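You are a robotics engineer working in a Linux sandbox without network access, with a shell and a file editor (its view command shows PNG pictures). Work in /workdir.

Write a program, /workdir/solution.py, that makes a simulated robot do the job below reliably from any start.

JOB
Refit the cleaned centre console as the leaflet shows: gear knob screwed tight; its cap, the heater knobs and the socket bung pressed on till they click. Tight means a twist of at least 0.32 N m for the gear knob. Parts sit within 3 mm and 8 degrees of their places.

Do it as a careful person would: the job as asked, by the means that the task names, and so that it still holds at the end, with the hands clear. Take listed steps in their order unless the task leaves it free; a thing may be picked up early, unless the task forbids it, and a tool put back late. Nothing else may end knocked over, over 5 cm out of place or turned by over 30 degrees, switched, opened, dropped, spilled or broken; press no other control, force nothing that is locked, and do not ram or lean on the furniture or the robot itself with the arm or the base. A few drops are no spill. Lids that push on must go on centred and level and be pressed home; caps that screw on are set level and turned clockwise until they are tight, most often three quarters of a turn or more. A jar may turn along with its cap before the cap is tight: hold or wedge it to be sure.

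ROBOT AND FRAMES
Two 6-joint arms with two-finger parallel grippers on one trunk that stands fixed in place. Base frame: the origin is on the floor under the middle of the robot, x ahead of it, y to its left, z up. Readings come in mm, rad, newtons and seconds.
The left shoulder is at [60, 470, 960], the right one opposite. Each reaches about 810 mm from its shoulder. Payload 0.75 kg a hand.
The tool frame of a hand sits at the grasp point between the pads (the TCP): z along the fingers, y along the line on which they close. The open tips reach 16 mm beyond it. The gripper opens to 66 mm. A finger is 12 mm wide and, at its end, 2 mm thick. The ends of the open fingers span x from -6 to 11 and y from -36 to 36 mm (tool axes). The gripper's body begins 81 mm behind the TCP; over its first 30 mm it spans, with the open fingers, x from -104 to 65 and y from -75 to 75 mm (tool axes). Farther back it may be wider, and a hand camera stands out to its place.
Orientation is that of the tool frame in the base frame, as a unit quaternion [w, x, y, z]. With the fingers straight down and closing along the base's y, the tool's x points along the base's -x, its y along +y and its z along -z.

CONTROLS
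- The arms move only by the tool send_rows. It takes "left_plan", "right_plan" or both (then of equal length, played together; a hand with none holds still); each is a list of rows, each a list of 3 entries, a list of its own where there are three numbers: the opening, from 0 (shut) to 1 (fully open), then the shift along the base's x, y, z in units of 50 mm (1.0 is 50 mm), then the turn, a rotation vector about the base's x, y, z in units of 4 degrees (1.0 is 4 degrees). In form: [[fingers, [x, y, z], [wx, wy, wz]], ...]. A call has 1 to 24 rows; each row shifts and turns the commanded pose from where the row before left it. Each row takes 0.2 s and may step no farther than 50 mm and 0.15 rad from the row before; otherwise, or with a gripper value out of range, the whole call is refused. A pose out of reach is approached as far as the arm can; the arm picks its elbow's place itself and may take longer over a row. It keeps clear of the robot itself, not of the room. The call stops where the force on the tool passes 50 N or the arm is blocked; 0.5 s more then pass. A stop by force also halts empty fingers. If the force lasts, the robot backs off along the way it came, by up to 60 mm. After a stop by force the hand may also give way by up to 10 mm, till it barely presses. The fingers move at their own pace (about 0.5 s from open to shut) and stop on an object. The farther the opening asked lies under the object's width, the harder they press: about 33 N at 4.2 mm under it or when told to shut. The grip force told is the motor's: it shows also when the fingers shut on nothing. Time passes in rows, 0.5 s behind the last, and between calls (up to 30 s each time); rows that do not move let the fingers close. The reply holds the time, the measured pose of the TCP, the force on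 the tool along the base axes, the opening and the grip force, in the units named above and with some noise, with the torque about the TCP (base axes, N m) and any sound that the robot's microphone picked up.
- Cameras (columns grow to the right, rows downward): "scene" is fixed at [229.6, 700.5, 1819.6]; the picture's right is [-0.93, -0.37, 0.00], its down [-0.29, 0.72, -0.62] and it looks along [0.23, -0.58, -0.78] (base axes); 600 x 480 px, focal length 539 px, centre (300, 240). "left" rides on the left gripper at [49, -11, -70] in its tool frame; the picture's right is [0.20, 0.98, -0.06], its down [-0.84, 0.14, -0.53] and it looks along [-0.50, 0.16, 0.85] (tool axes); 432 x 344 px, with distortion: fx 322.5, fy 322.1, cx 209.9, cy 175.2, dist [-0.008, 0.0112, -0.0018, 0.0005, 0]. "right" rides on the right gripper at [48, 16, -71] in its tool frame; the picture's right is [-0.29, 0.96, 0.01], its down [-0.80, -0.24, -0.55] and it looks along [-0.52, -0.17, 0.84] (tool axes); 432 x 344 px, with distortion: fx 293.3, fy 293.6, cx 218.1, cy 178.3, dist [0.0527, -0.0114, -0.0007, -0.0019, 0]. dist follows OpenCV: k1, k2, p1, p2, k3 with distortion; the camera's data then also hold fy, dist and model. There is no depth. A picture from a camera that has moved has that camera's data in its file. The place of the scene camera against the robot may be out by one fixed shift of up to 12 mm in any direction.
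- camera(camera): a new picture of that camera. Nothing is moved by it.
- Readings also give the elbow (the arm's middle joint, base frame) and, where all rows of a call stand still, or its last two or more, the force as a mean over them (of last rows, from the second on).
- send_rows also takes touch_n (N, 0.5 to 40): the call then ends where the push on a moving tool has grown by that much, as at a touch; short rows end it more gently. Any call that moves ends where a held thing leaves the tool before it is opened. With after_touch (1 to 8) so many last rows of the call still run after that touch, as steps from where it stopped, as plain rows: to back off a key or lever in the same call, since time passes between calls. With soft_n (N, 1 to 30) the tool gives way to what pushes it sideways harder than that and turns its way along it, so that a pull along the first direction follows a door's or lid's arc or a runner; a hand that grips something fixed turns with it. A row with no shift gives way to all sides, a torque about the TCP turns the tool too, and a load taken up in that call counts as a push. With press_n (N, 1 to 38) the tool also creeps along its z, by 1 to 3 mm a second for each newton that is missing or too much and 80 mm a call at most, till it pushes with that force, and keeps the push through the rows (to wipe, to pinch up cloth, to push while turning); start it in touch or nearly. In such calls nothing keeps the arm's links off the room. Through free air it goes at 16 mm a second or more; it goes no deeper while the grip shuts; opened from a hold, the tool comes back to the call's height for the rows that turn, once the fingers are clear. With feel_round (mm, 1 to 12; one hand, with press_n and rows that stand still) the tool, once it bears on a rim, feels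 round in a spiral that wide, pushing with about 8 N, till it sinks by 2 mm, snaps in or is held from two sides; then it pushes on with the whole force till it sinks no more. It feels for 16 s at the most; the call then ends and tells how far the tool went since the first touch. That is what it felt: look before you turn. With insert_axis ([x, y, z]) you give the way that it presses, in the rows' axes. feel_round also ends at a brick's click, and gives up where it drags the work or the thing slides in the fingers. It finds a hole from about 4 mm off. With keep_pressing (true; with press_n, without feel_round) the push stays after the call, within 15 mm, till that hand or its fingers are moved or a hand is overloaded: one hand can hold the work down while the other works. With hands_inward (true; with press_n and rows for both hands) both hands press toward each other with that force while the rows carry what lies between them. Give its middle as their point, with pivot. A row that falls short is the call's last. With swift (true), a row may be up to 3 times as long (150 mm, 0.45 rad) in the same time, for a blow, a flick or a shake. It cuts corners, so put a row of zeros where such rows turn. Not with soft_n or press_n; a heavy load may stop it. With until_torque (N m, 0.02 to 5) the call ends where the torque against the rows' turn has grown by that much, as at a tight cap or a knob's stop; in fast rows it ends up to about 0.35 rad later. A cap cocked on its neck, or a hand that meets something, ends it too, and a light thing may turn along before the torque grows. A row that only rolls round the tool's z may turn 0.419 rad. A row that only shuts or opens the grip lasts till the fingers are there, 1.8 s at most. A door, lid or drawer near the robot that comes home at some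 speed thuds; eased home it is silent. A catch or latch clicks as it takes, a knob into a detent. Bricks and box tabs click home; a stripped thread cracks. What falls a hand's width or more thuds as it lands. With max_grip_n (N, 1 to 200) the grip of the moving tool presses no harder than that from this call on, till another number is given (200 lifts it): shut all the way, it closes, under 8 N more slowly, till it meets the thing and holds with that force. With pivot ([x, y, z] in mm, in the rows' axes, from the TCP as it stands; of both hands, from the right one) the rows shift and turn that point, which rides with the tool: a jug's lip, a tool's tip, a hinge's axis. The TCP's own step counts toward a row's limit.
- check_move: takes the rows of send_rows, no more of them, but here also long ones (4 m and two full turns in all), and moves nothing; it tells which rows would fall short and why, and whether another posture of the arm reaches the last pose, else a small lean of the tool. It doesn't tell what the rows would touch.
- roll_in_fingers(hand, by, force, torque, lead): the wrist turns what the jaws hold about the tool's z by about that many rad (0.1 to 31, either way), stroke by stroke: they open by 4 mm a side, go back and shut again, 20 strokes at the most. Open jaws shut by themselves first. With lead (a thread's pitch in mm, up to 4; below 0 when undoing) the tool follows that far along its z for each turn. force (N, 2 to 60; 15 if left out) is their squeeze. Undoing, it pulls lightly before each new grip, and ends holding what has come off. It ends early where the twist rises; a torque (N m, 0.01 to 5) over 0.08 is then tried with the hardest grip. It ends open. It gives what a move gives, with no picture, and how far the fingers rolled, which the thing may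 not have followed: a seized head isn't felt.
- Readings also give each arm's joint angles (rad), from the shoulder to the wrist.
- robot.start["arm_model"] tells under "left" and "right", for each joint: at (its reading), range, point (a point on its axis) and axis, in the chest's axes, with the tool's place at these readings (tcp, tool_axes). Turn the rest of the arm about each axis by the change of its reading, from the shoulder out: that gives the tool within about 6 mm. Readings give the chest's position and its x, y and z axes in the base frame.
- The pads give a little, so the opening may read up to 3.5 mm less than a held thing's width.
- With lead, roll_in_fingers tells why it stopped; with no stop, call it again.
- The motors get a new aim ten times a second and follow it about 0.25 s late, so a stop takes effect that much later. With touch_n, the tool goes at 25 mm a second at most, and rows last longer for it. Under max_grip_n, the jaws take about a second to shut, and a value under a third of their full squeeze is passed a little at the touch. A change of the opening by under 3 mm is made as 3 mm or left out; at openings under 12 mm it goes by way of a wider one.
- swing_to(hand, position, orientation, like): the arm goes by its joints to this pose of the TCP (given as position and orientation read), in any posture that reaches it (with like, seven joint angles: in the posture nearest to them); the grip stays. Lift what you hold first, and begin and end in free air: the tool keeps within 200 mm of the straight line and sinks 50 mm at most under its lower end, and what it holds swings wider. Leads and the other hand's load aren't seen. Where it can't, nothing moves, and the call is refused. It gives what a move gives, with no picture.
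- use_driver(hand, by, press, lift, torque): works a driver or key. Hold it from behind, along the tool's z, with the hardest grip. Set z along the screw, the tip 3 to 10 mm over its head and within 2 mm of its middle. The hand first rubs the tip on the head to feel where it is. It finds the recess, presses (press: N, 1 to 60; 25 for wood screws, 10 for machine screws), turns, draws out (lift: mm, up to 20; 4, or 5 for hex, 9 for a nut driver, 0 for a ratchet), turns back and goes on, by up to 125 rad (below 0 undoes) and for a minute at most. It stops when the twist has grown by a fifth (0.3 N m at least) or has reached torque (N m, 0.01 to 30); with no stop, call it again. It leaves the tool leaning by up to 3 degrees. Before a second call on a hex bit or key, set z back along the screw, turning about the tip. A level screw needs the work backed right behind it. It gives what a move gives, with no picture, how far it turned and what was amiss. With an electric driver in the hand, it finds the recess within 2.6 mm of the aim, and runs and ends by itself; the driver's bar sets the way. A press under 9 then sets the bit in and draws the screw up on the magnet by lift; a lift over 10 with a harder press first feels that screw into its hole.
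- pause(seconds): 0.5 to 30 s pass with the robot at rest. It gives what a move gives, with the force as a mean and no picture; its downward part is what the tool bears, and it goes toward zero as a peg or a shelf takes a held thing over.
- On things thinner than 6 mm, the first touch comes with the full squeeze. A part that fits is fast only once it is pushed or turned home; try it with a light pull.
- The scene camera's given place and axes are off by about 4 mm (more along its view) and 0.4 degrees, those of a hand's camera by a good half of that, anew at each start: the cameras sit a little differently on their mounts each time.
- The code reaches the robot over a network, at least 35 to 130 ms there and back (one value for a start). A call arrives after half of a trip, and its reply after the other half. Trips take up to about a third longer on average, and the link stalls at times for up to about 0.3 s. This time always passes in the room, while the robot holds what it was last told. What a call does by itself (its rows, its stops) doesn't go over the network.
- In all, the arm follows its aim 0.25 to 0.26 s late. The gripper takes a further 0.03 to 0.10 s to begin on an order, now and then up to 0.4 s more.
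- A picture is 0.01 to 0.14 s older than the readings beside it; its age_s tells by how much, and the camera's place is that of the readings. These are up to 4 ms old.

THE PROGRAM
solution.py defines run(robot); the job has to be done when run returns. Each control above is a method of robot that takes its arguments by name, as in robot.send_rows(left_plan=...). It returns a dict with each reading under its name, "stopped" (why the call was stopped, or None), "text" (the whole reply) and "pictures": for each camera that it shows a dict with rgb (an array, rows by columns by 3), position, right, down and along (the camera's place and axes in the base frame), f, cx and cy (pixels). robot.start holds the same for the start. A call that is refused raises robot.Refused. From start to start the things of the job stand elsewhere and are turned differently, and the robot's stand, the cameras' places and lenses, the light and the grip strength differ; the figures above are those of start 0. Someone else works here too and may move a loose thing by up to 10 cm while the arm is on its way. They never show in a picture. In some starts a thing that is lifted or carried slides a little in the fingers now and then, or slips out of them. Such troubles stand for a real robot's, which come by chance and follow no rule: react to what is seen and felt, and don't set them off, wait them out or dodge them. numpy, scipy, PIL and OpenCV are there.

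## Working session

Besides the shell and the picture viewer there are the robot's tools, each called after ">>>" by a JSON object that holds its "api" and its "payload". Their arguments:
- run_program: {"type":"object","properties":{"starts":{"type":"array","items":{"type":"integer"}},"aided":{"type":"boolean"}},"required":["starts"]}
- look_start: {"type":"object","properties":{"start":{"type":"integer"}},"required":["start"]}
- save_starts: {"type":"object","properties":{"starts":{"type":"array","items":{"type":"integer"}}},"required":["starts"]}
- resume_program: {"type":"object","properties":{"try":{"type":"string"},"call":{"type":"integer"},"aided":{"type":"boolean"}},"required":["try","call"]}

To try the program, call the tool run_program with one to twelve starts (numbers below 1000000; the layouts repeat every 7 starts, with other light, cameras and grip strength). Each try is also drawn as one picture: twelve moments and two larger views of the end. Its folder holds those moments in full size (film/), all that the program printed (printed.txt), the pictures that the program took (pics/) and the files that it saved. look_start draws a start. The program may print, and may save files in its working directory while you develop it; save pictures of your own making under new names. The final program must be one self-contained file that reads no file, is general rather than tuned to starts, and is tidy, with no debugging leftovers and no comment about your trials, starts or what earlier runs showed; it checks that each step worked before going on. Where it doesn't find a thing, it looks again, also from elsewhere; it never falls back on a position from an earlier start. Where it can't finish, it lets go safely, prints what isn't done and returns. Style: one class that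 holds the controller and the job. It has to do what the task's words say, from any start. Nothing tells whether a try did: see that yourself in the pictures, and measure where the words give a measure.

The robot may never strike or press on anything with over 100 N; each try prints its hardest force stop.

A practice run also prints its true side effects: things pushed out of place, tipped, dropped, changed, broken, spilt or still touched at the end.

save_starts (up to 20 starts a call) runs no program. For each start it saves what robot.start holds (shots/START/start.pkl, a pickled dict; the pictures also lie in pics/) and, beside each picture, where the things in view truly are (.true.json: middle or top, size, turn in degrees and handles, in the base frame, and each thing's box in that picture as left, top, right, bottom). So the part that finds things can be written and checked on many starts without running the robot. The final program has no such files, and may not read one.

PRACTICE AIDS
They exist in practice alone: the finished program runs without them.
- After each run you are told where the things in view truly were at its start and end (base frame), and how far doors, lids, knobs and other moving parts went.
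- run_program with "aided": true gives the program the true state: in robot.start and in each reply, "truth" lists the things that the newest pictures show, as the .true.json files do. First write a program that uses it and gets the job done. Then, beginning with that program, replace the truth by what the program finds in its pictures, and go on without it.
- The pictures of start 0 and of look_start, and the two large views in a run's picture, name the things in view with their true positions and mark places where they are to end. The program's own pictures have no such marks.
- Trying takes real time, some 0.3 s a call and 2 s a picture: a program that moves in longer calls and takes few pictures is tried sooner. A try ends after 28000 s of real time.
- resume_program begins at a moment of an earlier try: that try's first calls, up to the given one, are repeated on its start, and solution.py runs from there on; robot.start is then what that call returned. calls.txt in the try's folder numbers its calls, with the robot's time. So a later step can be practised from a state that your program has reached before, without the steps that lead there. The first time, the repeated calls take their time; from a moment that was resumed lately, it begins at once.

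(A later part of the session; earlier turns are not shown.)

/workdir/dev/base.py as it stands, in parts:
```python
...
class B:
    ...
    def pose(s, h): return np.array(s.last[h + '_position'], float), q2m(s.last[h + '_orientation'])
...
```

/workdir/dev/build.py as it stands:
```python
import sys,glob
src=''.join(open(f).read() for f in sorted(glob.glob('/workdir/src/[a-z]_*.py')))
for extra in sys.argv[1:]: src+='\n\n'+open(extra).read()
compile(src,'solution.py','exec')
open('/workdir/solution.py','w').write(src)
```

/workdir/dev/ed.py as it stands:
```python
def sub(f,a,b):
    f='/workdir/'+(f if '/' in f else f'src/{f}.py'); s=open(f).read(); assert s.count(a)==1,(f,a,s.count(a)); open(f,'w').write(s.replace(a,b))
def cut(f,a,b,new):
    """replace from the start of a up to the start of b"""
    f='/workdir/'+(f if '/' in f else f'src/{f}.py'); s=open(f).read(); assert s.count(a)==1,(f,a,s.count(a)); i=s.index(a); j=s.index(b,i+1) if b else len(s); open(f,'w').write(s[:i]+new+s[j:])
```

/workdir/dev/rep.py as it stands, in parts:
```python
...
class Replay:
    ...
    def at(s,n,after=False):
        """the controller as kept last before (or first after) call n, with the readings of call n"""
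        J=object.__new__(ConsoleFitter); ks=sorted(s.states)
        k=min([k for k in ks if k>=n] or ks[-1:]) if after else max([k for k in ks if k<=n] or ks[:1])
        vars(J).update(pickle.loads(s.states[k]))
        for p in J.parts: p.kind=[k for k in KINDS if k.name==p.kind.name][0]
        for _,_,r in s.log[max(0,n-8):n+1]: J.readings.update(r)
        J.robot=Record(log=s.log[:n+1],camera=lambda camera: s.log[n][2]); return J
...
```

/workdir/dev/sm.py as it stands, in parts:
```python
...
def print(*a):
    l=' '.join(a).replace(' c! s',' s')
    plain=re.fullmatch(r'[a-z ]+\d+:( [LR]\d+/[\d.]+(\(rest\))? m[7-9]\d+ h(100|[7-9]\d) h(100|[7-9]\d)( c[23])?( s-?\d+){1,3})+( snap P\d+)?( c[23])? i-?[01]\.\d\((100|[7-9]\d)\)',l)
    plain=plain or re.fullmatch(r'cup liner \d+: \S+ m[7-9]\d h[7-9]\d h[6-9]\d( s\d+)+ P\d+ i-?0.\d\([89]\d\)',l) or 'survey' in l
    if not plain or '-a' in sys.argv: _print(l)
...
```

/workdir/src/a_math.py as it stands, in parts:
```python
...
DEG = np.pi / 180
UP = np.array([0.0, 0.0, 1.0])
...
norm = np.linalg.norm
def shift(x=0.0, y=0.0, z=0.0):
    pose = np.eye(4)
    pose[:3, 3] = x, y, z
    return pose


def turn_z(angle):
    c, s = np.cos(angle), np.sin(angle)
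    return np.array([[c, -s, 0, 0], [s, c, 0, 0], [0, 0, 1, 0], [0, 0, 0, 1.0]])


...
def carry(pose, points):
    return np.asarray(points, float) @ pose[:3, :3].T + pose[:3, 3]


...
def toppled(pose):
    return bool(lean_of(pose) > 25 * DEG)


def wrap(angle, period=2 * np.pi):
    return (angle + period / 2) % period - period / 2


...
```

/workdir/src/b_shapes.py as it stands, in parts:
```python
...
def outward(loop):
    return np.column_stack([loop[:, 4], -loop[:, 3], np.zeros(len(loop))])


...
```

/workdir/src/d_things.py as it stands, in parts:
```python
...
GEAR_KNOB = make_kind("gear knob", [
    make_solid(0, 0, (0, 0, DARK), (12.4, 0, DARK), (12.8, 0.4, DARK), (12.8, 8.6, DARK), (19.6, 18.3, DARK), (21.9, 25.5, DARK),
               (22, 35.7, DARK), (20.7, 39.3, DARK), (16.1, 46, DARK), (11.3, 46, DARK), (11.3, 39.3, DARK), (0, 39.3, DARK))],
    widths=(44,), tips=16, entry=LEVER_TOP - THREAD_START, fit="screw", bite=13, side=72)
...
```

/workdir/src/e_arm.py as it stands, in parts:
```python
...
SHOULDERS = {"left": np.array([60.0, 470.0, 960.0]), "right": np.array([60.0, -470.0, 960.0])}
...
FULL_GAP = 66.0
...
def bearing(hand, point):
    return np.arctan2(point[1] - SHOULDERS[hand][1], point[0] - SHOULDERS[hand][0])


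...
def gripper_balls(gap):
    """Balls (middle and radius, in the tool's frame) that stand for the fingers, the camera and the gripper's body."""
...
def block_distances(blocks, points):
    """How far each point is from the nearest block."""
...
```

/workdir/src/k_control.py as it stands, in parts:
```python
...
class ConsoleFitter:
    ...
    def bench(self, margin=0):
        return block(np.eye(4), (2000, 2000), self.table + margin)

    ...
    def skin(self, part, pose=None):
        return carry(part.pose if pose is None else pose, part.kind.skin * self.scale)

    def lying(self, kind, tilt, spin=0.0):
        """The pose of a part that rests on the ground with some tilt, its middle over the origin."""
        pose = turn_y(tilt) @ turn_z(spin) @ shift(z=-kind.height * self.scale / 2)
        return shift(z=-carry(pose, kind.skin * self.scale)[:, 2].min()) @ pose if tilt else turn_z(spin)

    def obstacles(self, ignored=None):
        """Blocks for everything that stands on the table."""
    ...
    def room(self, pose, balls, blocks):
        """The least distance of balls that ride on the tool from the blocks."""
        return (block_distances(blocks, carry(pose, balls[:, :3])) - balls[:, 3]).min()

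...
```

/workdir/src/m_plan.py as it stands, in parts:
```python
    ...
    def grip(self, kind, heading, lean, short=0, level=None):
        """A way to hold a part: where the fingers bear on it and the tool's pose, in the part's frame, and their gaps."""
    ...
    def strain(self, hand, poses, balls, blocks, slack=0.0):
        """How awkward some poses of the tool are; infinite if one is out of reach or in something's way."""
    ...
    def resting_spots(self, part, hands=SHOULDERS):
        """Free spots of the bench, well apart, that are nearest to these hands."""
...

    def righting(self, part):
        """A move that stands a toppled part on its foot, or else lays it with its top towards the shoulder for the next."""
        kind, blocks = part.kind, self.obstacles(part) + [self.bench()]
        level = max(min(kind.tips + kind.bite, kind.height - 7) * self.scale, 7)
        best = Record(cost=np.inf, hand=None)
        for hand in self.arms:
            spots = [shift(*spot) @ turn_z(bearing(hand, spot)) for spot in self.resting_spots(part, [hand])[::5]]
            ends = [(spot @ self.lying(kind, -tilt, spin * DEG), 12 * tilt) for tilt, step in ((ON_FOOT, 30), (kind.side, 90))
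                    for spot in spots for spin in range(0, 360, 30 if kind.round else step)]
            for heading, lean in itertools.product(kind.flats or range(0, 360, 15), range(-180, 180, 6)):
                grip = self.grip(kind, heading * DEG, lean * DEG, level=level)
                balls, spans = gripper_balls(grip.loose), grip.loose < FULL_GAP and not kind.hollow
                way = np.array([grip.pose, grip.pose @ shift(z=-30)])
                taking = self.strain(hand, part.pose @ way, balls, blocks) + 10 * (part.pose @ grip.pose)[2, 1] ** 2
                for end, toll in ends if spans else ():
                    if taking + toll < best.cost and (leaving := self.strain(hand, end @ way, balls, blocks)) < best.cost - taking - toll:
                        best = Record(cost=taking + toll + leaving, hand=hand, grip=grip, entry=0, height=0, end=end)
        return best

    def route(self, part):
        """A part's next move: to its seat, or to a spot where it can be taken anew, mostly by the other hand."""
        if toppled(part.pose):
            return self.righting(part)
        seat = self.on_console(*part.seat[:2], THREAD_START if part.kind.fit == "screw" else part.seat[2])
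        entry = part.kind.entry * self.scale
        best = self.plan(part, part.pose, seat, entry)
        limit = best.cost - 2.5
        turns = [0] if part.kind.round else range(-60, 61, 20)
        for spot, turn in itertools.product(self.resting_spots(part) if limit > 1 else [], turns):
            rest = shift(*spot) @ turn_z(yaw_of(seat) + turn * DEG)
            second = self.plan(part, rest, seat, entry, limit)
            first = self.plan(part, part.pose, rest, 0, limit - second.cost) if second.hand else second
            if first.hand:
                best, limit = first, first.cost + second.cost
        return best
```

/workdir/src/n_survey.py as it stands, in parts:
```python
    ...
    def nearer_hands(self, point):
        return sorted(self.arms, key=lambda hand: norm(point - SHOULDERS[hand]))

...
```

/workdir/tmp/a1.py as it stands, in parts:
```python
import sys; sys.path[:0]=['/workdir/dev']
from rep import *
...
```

>>> {"api": "run_program", "payload": {"starts": [51,52,53,54,55,56], "aided": true}}

```text
start 51: the program ran to its end; ended at 801 s after 454 calls; force stops 0; side effects: none; picture: runs/033_start51/film.png
truly, at the start (base frame, mm): centre console middle [584.0, -61.0, 803.0], turned -88.0 degrees; red switch middle [415.0, 225.0, 755.0], turned -100.0 degrees; blue switch middle [364.0, 31.0, 755.0], turned -50.0 degrees; white switch middle [478.0, 332.0, 755.0], turned -52.0 degrees; orange switch middle [317.0, 90.0, 755.0], turned -109.0 degrees; yellow switch middle [420.0, 319.0, 755.0], turned -87.0 degrees; green switch middle [309.0, 242.0, 755.0], turned -79.0 degrees; cup liner middle [477.0, -387.0, 766.0], turned -85.0 degrees; cup liner middle [543.0, -533.0, 766.0], turned -80.0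 degrees; coin holder middle [662.0, -495.0, 756.0], turned -74.0 degrees; gear gaiter middle [602.0, -405.0, 769.0], turned -73.0 degrees; gaiter collar middle [681.0, 296.0, 746.0], turned -103.0 degrees; gear knob middle [743.0, -304.0, 765.0], turned -68.0 degrees; knob cap middle [673.0, -346.0, 749.0], turned -90.0 degrees; heater knob middle [557.0, 239.0, 751.0], turned -44.0 degrees; heater knob middle [475.0, 240.0, 751.0], turned -80.0 degrees
truly, at the end (base frame, mm): centre console middle [585.0, -60.0, 803.0], turned -88.0 degrees; red switch middle [415.0, 225.0, 755.0], turned -100.0 degrees; blue switch middle [364.0, 31.0, 755.0], turned -50.0 degrees; white switch middle [478.0, 332.0, 755.0], turned -52.0 degrees; orange switch middle [317.0, 90.0, 755.0], turned -109.0 degrees; yellow switch middle [420.0, 319.0, 755.0], turned -87.0 degrees; green switch middle [368.0, 167.0, 755.0], turned -138.0 degrees; cup liner middle [477.0, -387.0, 766.0], turned -85.0 degrees; cup liner middle [543.0, -533.0, 766.0], turned -80.0 degrees; coin holder middle [662.0, -495.0, 756.0], turned -74.0 degrees; gear gaiter middle [602.0, -405.0, 769.0], turned -73.0 degrees; gaiter collar middle [681.0, 296.0, 746.0], turned -103.0 degrees; gear knob middle [402.0, -114.0, 765.0], turned 165.0 degrees; knob cap middle [465.0, -4.0, 749.0], turned 134.0 degrees; heater knob middle [557.0, 239.0, 751.0], turned -44.0 degrees; heater knob middle [475.0, 240.0, 751.0], turned -80.0 degrees
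real 596s

start 52: the program ran to its end; ended at 847 s after 463 calls; force stops 0; side effects: console knob on the floor; picture: runs/033_start52/film.png
truly, at the start (base frame, mm): centre console middle [522.0, -181.0, 791.0], turned -97.0 degrees; red switch middle [495.0, 214.0, 748.0], turned -105.0 degrees; blue switch middle [420.0, 96.0, 748.0], turned -105.0 degrees; green switch middle [418.0, 150.0, 748.0], turned -90.0 degrees; orange switch middle [513.0, 100.0, 748.0], turned -92.0 degrees; yellow switch middle [481.0, 318.0, 748.0], turned -94.0 degrees; white switch middle [617.0, 313.0, 748.0], turned -129.0 degrees; cup liner middle [369.0, -329.0, 758.0], turned -71.0 degrees; cup liner middle [361.0, -419.0, 758.0], turned -81.0 degrees; coin holder middle [512.0, -556.0, 749.0], turned -101.0 degrees; gear gaiter middle [470.0, -457.0, 761.0], turned -87.0 degrees; gaiter collar middle [740.0, 256.0, 740.0], turned -99.0 degrees; gear knob middle [625.0, -442.0, 757.0], turned -112.0 degrees; knob cap middle [726.0, -423.0, 742.0], turned -79.0 degrees; heater knob middle [550.0, 194.0, 745.0], turned -93.0 degrees; heater knob middle [550.0, 248.0, 745.0], turned -77.0 degrees
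truly, at the end (base frame, mm): centre console middle [522.0, -181.0, 791.0], turned -97.0 degrees; red switch middle [495.0, 214.0, 748.0], turned -105.0 degrees; yellow switch middle [481.0, 318.0, 748.0], turned -94.0 degrees; white switch middle [628.0, 208.0, 746.0], turned -128.0 degrees; cup liner middle [369.0, -329.0, 758.0], turned -71.0 degrees; cup liner middle [361.0, -419.0, 758.0], turned -81.0 degrees; coin holder middle [512.0, -556.0, 749.0], turned -101.0 degrees; gear gaiter middle [470.0, -457.0, 761.0], turned -87.0 degrees; gaiter collar middle [740.0, 256.0, 740.0], turned -99.0 degrees; knob cap middle [726.0, -423.0, 742.0], turned -79.0 degrees; heater knob middle [550.0, 194.0, 745.0], turned -93.0 degrees; heater knob middle [542.0, 298.0, 745.0], turned 172.0 degrees; socket bung middle [690.0, 195.0, 750.0], turned -98.0 degrees
real 601s

start 53: the program ran to its end; ended at 416 s after 242 calls; force stops 0; side effects: none; picture: runs/033_start53/film.png
truly, at the start (base frame, mm): centre console middle [521.0, -13.0, 800.0], turned -101.0 degrees; red switch middle [483.0, 301.0, 755.0], turned -80.0 degrees; blue switch middle [365.0, 231.0, 755.0], turned -118.0 degrees; green switch middle [384.0, 312.0, 755.0], turned -123.0 degrees; orange switch middle [415.0, 217.0, 755.0], turned -96.0 degrees; white switch middle [503.0, 344.0, 755.0], turned -81.0 degrees; yellow switch middle [414.0, 414.0, 755.0], turned -79.0 degrees; cup liner middle [493.0, -314.0, 766.0], turned -74.0 degrees; cup liner middle [506.0, -438.0, 766.0], turned -46.0 degrees; coin holder middle [619.0, -435.0, 756.0], turned -90.0 degrees; gear gaiter middle [587.0, -311.0, 769.0], turned -81.0 degrees; gaiter collar middle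 [647.0, 392.0, 747.0], turned -94.0 degrees; gear knob middle [686.0, -283.0, 765.0], turned -115.0 degrees; knob cap middle [675.0, -363.0, 750.0], turned -101.0 degrees; heater knob middle [678.0, 161.0, 752.0], turned -48.0 degrees; heater knob middle [586.0, 262.0, 752.0], turned -66.0 degrees
truly, at the end (base frame, mm): centre console middle [521.0, -13.0, 800.0], turned -101.0 degrees; red switch middle [483.0, 301.0, 755.0], turned -80.0 degrees; blue switch middle [365.0, 231.0, 755.0], turned -118.0 degrees; green switch middle [384.0, 312.0, 755.0], turned -123.0 degrees; orange switch middle [415.0, 217.0, 755.0], turned -96.0 degrees; white switch middle [503.0, 344.0, 755.0], turned -81.0 degrees; yellow switch middle [369.0, 112.0, 755.0], turned -52.0 degrees; cup liner middle [473.0, -255.0, 766.0], turned -72.0 degrees; cup liner middle [506.0, -438.0, 766.0], turned -46.0 degrees; coin holder middle [619.0, -435.0, 756.0], turned -90.0 degrees; gear gaiter middle [587.0, -311.0, 769.0], turned -81.0 degrees; gaiter collar middle [647.0, 392.0, 747.0], turned -94.0 degrees; gear knob middle [708.0, -518.0, 765.0], turned -35.0 degrees; knob cap middle [575.0, -496.0, 750.0], turned 176.0 degrees; heater knob middle [678.0, 161.0, 752.0], turned -48.0 degrees; heater knob middle [586.0, 262.0, 752.0], turned -66.0 degrees
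real 275s

start 54: the program ran to its end; ended at 812 s after 386 calls; force stops 0; side effects: none; picture: runs/033_start54/film.png
truly, at the start (base frame, mm): centre console middle [497.0, -20.0, 805.0], turned -91.0 degrees; red switch middle [423.0, 317.0, 761.0], turned -93.0 degrees; blue switch middle [360.0, 195.0, 761.0], turned -85.0 degrees; green switch middle [377.0, 373.0, 761.0], turned -73.0 degrees; orange switch middle [449.0, 256.0, 761.0], turned -83.0 degrees; white switch middle [461.0, 412.0, 761.0], turned -102.0 degrees; yellow switch middle [384.0, 453.0, 761.0], turned -110.0 degrees; cup liner middle [435.0, -297.0, 771.0], turned -97.0 degrees; cup liner middle [437.0, -403.0, 771.0], turned -79.0 degrees; coin holder middle [589.0, -416.0, 762.0], turned -103.0 degrees; gear gaiter middle [558.0, -323.0, 774.0], turned -76.0 degrees; gaiter collar middle [618.0, 451.0, 753.0], turned -57.0 degrees; gear knob middle [665.0, -291.0, 770.0], turned -88.0 degrees; knob cap middle [733.0, -366.0, 755.0], turned -99.0 degrees; heater knob middle [541.0, 326.0, 758.0], turned -88.0 degrees; heater knob middle [541.0, 407.0, 758.0], turned -66.0 degrees
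truly, at the end (base frame, mm): centre console middle [497.0, -20.0, 805.0], turned -91.0 degrees; red switch middle [396.0, 233.0, 761.0], turned 23.0 degrees; blue switch middle [360.0, 195.0, 761.0], turned -85.0 degrees; green switch middle [377.0, 373.0, 761.0], turned -73.0 degrees; orange switch middle [449.0, 256.0, 761.0], turned -83.0 degrees; white switch middle [461.0, 412.0, 761.0], turned -102.0 degrees; yellow switch middle [384.0, 453.0, 761.0], turned -110.0 degrees; cup liner middle [435.0, -297.0, 771.0], turned -97.0 degrees; cup liner middle [437.0, -403.0, 771.0], turned -79.0 degrees; coin holder middle [587.0, -378.0, 762.0], turned -67.0 degrees; gear gaiter middle [558.0, -323.0, 774.0], turned -76.0 degrees; gaiter collar middle [618.0, 451.0, 753.0], turned -57.0 degrees; gear knob middle [624.0, -409.0, 767.0], turned -89.0 degrees; knob cap middle [733.0, -366.0, 755.0], turned -99.0 degrees; heater knob middle [541.0, 326.0, 758.0], turned -88.0 degrees; heater knob middle [808.0, 332.0, 758.0], turned 154.0 degrees
real 543s

start 55: the program ran to its end; ended at 584 s after 404 calls; force stops 0; side effects: none; picture: runs/033_start55/film.png
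truly, at the start (base frame, mm): centre console middle [533.0, -30.0, 785.0], turned -69.0 degrees; red switch middle [468.0, 206.0, 742.0], turned -73.0 degrees; blue switch middle [380.0, 196.0, 742.0], turned -72.0 degrees; green switch middle [403.0, 279.0, 742.0], turned -90.0 degrees; orange switch middle [320.0, 217.0, 742.0], turned -73.0 degrees; white switch middle [280.0, 336.0, 742.0], turned -113.0 degrees; yellow switch middle [332.0, 343.0, 742.0], turned -44.0 degrees; cup liner middle [410.0, -238.0, 753.0], turned -56.0 degrees; cup liner middle [479.0, -333.0, 753.0], turned -49.0 degrees; coin holder middle [572.0, -411.0, 743.0], turned -46.0 degrees; gear gaiter middle [572.0, -288.0, 755.0], turned -58.0 degrees; gaiter collar middle [668.0, 382.0, 735.0], turned -70.0 degrees; gear knob middle [675.0, -252.0, 752.0], turned -99.0 degrees; knob cap middle [744.0, -391.0, 737.0], turned -107.0 degrees; heater knob middle [523.0, 309.0, 740.0], turned -83.0 degrees; heater knob middle [570.0, 346.0, 740.0], turned -102.0 degrees
truly, at the end (base frame, mm): centre console middle [533.0, -30.0, 785.0], turned -69.0 degrees; red switch middle [468.0, 206.0, 742.0], turned -73.0 degrees; blue switch middle [380.0, 196.0, 742.0], turned -72.0 degrees; green switch middle [300.0, 168.0, 742.0], turned 70.0 degrees; orange switch middle [320.0, 217.0, 742.0], turned -73.0 degrees; white switch middle [280.0, 336.0, 742.0], turned -113.0 degrees; yellow switch middle [332.0, 343.0, 742.0], turned -44.0 degrees; cup liner middle [410.0, -238.0, 753.0], turned -56.0 degrees; cup liner middle [479.0, -333.0, 753.0], turned -49.0 degrees; coin holder middle [572.0, -410.0, 743.0], turned -47.0 degrees; gear gaiter middle [572.0, -288.0, 755.0], turned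 -58.0 degrees; gaiter collar middle [668.0, 382.0, 735.0], turned -70.0 degrees; gear knob middle [557.0, -475.0, 752.0], turned 75.0 degrees; knob cap middle [744.0, -391.0, 737.0], turned -107.0 degrees; heater knob middle [523.0, 309.0, 740.0], turned -83.0 degrees; heater knob middle [350.0, -94.0, 746.0], turned -37.0 degrees
real 426s

start 56: the program ran to its end; ended at 317 s after 152 calls; force stops 0; side effects: none; picture: runs/033_start56/film.png
truly, at the start (base frame, mm): centre console middle [547.0, -70.0, 805.0], turned -80.0 degrees; red switch middle [545.0, 271.0, 755.0], turned -105.0 degrees; blue switch middle [446.0, 196.0, 755.0], turned -82.0 degrees; yellow switch middle [451.0, 373.0, 755.0], turned -102.0 degrees; orange switch middle [515.0, 212.0, 755.0], turned -132.0 degrees; green switch middle [519.0, 332.0, 755.0], turned -91.0 degrees; white switch middle [487.0, 259.0, 755.0], turned -85.0 degrees; cup liner middle [488.0, -359.0, 767.0], turned -78.0 degrees; cup liner middle [411.0, -478.0, 767.0], turned -82.0 degrees; coin holder middle [538.0, -497.0, 757.0], turned -74.0 degrees; gear gaiter middle [605.0, -371.0, 771.0], turned -100.0 degrees; gaiter collar middle [746.0, 319.0, 747.0], turned -89.0 degrees; gear knob middle [731.0, -341.0, 766.0], turned -93.0 degrees; knob cap middle [705.0, -502.0, 749.0], turned -100.0 degrees; heater knob middle [642.0, 216.0, 752.0], turned -97.0 degrees; heater knob middle [620.0, 314.0, 752.0], turned -83.0 degrees
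truly, at the end (base frame, mm): 
real 223s
```

```bash
cd /workdir; python dev/sm.py $(cd runs; ls -d 033_*) | cut -c1-420
```

```text
== 033_start51
gear knob 80: m83 h78 DROP97 SEARCH100 R66/7.2(rest) m75/t74 creep!232 R60/2.7(rest) m71/t74 h65~10/t80 h46/t73 s-1 m31!276/t69 SEARCH276 R48/1.0(rest) m80/t69 h80/t70 h77 s0 m85 UP
gear knob 323: m86 h83 DROP341 SEARCH344 noroute
green switch 347: m83 h98 DROP363 SEARCH366 L-90/19.6(rest) m80/t90 h72~3/t90 h75/t84 s-2 L-96/19.0(rest) m77/t90 L-96/19.2(rest) m91/t90 L-96/19.3(rest) m76/t90 h78~2/t90 h79/t83 s-1 L-96/19.0(rest) m86/t90 L-96/19.1(rest) m87/t90
knob cap 431: m96 h92 DROP446 SEARCH449 m94 UP
== 033_start52
gear knob 85: m88 h80 DROP101 SEARCH104 R-42/1.5(rest) m64/t69 creep!118 R-42/1.4(rest) m63/t69 creep!130 R-42/1.4(rest) m63/t69 creep!142 R-42/1.5(rest) m63/t69 h43/t70 h82 s0 m78 UP
gear knob 182: m79 h73 DROP198 <199 None thud> <200 None thud> SEARCH201 FAILED the gear knob was not found
white switch 391: m84 h95 DROP405 SEARCH408 noroute
heater knob 410: m92 h97 DROP423 SEARCH426 L54/10.3(rest) m96/t84 h90~4/t84 h51 s3 m93 UP
== 033_start53
gear knob 74: m90 h89 DROP95 SEARCH98 R-18/0.9(rest) m61/t74 h51/t74 h74 s1 m83 UP
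gear knob 138: m83 h73 DROP153 SEARCH156 m92 UP
yellow switch 160: m97 h100 DROP177 SEARCH180 L60/4.6(rest) m80/t90 h74~8/t90 h80/t178 s-1 m74/t180 noroute
knob cap 219: m94 h92 DROP235 SEARCH238 m88 UP
== 033_start54
gear knob 87: m89 h84 DROP105 SEARCH108 FAILED the gear knob was not found
gear knob 306:
red switch 306: m85 h99 DROP322 SEARCH325 L54/4.9(rest) m84/t90 h91~4/t90 h90~2/t4 s1 m63 UP
heater knob 366: m93 h95 DROP379 SEARCH382 noroute
== 033_start55
gear knob 88: m86 h82 DROP105 SEARCH108 noroute
gear knob 111:
green switch 111: m92 h97 DROP126 SEARCH129 L60/6.1(rest) m88/t90 h84~6/t90 h40~9/t10 putback149 s5 L60/3.1(rest) m87/t90 h96~3/t90 h47~11/t7 s-0 m70 UP
heater knob 203: m95 h94 DROP219 SEARCH222 R-90/18.8(rest) m94/t90 h97/t90 h97/t89 s-1 R-96/18.8(rest) m93/t90 h95/t90 h95/t89 s-1 R-96/18.8(rest) m94/t90 h95/t90 h94/t89 s-1 R-96/18.8(rest) m93/t90 h95/t89 h95/t89 s-1 R-96/18.8(rest) m94/t90 h96/t90 h95/t89 s-1 R-96/18.8(rest) m93/t90 h94/t90 h95/t88 s-1
== 033_start56
gear knob 81: m91 h74 DROP97 SEARCH100 noroute
gear knob 102:
green switch 102: m84 h92 DROP118 SEARCH121 noroute
heater knob 125: m93 h91 DROP139 SEARCH142 L-126/29.8(rest) m75 m88 UP
```

```bash
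cd /workdir; python dev/build.py dev/dbg.py; cd tmp; cat > a9.py <<'E'
from dr import *
import re
def rcases():
  for s in range(51,57):
    R=Replay(f'033_start{s}')
    for i,l in enumerate(R.trace):
        if l.startswith('PART'): name=' '.join(l.split()[1:-3])
        if l.startswith('NOTE noroute') and R.trace[i-1].split()[0]=='found':
            n=int(R.trace[i-1].split()[1]); J=R.at(n,True) if n<max(R.states) else None
            if J is None: continue
            pos=np.array([float(x) for x in R.trace[i-1].split('[')[1].split(']')[0].split()])
            yield s,J,min(J.parts,key=lambda p:norm(p.pose[:3,3]-pos))
  for s,n in ((51,420),(55,330)):
    J=Replay(f'033_start{s}').at(n); 
    for a in J.arms.values(): 
        if a.part: a.part.pose=a.origin; a.part=None
    yield s,J,[p for p in J.parts if toppled(p.pose) and p.kind is not GEAR_KNOB][0]
if __name__=='__main__':
  for s,J,p in rcases():
    h=J.nearer_hands(p.pose[:3,3])[0]; a=wrap(np.arctan2(p.pose[1,2],p.pose[0,2])-bearing(h,p.pose[:3,3]))
    t=time.time(); m=J.righting(p)
    print(s,p.name,p.pose[:3,3].astype(int),'dist %.0f'%norm((p.pose[:3,3]-SHOULDERS[h])[:2]),'top dir %.0f'%(a/DEG),'room %.0f'%block_distances(J.obstacles(p),carry(p.pose,[[0,0,p.kind.height/2]]))[0],'low %.1f'%(J.skin(p)[:,2].min()-J.table),'cost %.1f'%m.cost,m.hand and m.end[:3,3].astype(int),'%.1fs'%(time.time()-t))
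E
python a9.py
```

```text
51 gear knob [ 398 -116  789] dist 490 top dir -6 room 99 low -0.1 cost inf None 1.5s
52 white switch [634 217 746] dist 628 top dir -104 room 54 low 1.1 cost inf None 0.2s
55 gear knob [ 554 -475  773] dist 494 top dir 50 room 20 low -0.5 cost inf None 1.3s
56 gear knob [ 707 -333  752] dist 662 top dir 13 room 74 low -0.5 cost inf None 0.8s
56 green switch [657 377 767] dist 605 top dir 174 room 54 low -0.8 cost inf None 0.2s
51 green switch [374 152 756] dist 447 top dir 176 room 59 low -1.2 cost 19.2 [379 150 754] 0.2s
55 heater knob [354 -83 745] dist 486 top dir 180 room 119 low -1.3 cost 18.9 [355 -82 746] 1.2s
```

```bash
cd /workdir/tmp; cat > a10.py <<'E'
from a9 import *
for s,J,p in list(rcases())[-2:]+list(rcases())[3:4]:
    h=J.nearer_hands(p.pose[:3,3])[0]; k=p.kind; level=max(min(k.tips+k.bite,k.height-7)*J.scale,7); blocks=J.obstacles(p)+[J.bench()]
    print(p.name,level,[x[:2] for x in J.resting_spots(p,[h])])
    for lean in (-54,-48,-42,-36,-30,42,48,54,60,66,72,78,84):
        tk=[];lv=[]
        for hd in k.flats or range(0,360,15):
            g=J.grip(k,hd*DEG,lean*DEG,level=level); b=gripper_balls(g.loose); way=np.array([g.pose,g.pose@shift(z=-30)])
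            tk.append(J.strain(h,p.pose@way,b,blocks))
        sp=J.resting_spots(p,[h])[0]
        lv=[J.strain(h,shift(*sp)@turn_z(a*DEG)@way,b,blocks) for a in range(0,360,15)]
        print('  ',lean,'%.1f %.1f'%(min(tk),min(lv)),'room %.1f'%J.room(shift(*sp)@g.pose,b,[J.bench()]),end=';')
    print()
E
python a10.py
```

```text
green switch 20.144060314856585 [array([340., 300.]), array([340., 260.]), array([370., 280.]), array([340., 220.]), array([340., 180.]), array([370., 160.])]
   -54 inf inf room -8.4;   -48 inf 0.8 room 6.4;   -42 inf 0.1 room 14.0;   -36 inf 0.1 room 14.1;   -30 inf 0.1 room 14.3;   42 inf 0.8 room 13.8;   48 inf 0.9 room 13.7;   54 inf 0.9 room 13.7;   60 inf 1.3 room 7.6;   66 inf inf room -2.8;   72 inf inf room -13.0;   78 inf inf room -23.0;   84 inf inf room -32.7;
heater knob 8.38137459083958 [array([ 370., -170.]), array([ 360., -130.]), array([ 400., -150.]), array([ 480., -250.]), array([ 430., -170.]), array([350., -90.])]
   -54 inf inf room -20.2;   -48 inf inf room -5.4;   -42 inf 3.0 room 2.2;   -36 inf 2.8 room 2.3;   -30 inf 2.7 room 2.5;   42 inf 3.8 room 2.0;   48 inf 3.9 room 1.9;   54 inf 3.9 room 1.9;   60 4.3 inf room -4.2;   66 3.8 inf room -14.6;   72 3.3 inf room -24.8;   78 2.8 inf room -34.8;   84 2.5 inf room -44.4;
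gear knob 31.23858887735444 [array([ 400., -300.]), array([ 410., -260.]), array([ 440., -290.]), array([ 410., -220.]), array([ 410., -180.]), array([ 410., -140.])]
   -54 inf inf room -2.6;   -48 inf 0.3 room 11.5;   -42 inf 0.2 room 18.4;   -36 inf 0.2 room 17.9;   -30 inf 0.2 room 17.6;   42 inf 0.7 room 18.2;   48 inf 0.7 room 18.7;   54 inf 0.7 room 19.5;   60 inf 0.8 room 14.2;   66 inf 2.0 room 4.6;   72 inf inf room -4.7;   78 inf inf room -13.8;   84 inf inf room -22.5;
```

```bash
cd /workdir; cat > tmp/e1.py <<'E'
import sys; sys.path[:0]=['/workdir/dev']
from ed import *
cut('m_plan','''    def righting(self, part):''','''    def route(self, part):''','''    def landings(self, part, hand):
        """Poses in which a hand may leave a toppled part, with their tolls: upright, or near by with its top outward."""
        near, spins = self.resting_spots(part, [hand])[::5], np.arange(0, 360, 30 if part.kind.round else 90) * DEG
        for spot, turn in itertools.product(near + self.resting_spots(part)[:1], range(0, 360, 30)):
            yield shift(*spot) @ turn_z(turn * DEG), 0
        for spot, turn, spin in itertools.product(near, (-110, -60, 60, 110), spins):
            yield shift(*spot) @ turn_z(bearing(hand, spot) + turn * DEG) @ self.lying(part.kind, 90 * DEG, spin), 12 + abs(turn) / 10

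    def righting(self, part):
        """A move that stands a toppled part on its foot, or else lays it so that the next one can."""
        kind, blocks = part.kind, self.obstacles(part) + [self.bench()]
        level = max(min(kind.tips + kind.bite, kind.height - 7) * self.scale, 7)
        best = Record(cost=np.inf, hand=None)
        for hand in () if kind.hollow else self.arms:
            landings = list(self.landings(part, hand))
            for heading, lean in itertools.product(kind.flats or range(0, 360, 15), range(-180, 180, 6)):
                grip = self.grip(kind, heading * DEG, lean * DEG, level=level)
                balls, way = gripper_balls(grip.loose), np.array([grip.pose, grip.pose @ shift(z=-30)])
                taking = self.strain(hand, part.pose @ way, balls, blocks) + 10 * (part.pose @ grip.pose)[2, 1] ** 2
                for end, toll in landings if grip.loose < FULL_GAP else ():
                    cost = taking + toll + (taking + toll < best.cost and self.strain(hand, end @ way, balls, blocks))
                    if cost < best.cost:
                        best = Record(cost=cost, hand=hand, grip=grip, entry=0, height=0, end=end)
        return best

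''')
E
python tmp/e1.py; python dev/build.py dev/dbg.py; cd tmp; cat > a10.py <<'E'
from a9 import *
def chain(J,p):
    out=[]
    for _ in range(4):
        m=J.righting(p); out.append('%.0f'%m.cost)
        if not m.hand or not toppled(m.end): break
        p.pose=m.end
    return '>'.join(out)
for s,J,p in list(rcases()):
    h=J.nearer_hands(p.pose[:3,3])[0]; t=time.time(); c=carry(p.pose,UP*p.kind.height/2)
    print(s,p.name,'%.0f'%norm((c-SHOULDERS[h])[:2]),chain(J,p),'%.0fs |'%(time.time()-t),end=' ')
    for a in (0,45,90,135,180):
        p.pose=shift(*c[:2],J.table)@turn_z(bearing(h,c)+a*DEG)@J.lying(p.kind,p.kind.side); print(chain(J,p),end=' ')
    print()
E
python a10.py
```

```text
51 gear knob 490 20>3 5s | 1 1 1 1 2 
52 white switch 625 inf 0s | 21>2 21>2 inf 2 21>3 
55 gear knob 494 22>6 3s | inf inf 1 7 inf 
56 gear knob 682 inf 1s | inf inf inf inf 8 
56 green switch 605 25>19>19>19 1s | 20>19>19>19 20>19>19>19 inf 2 20>19>19>19 
51 green switch 434 19>2 1s | 19>19>19>19 3 2 2 20>2 
55 heater knob 476 19>6 3s | 6 4 4 5 19>6 
```

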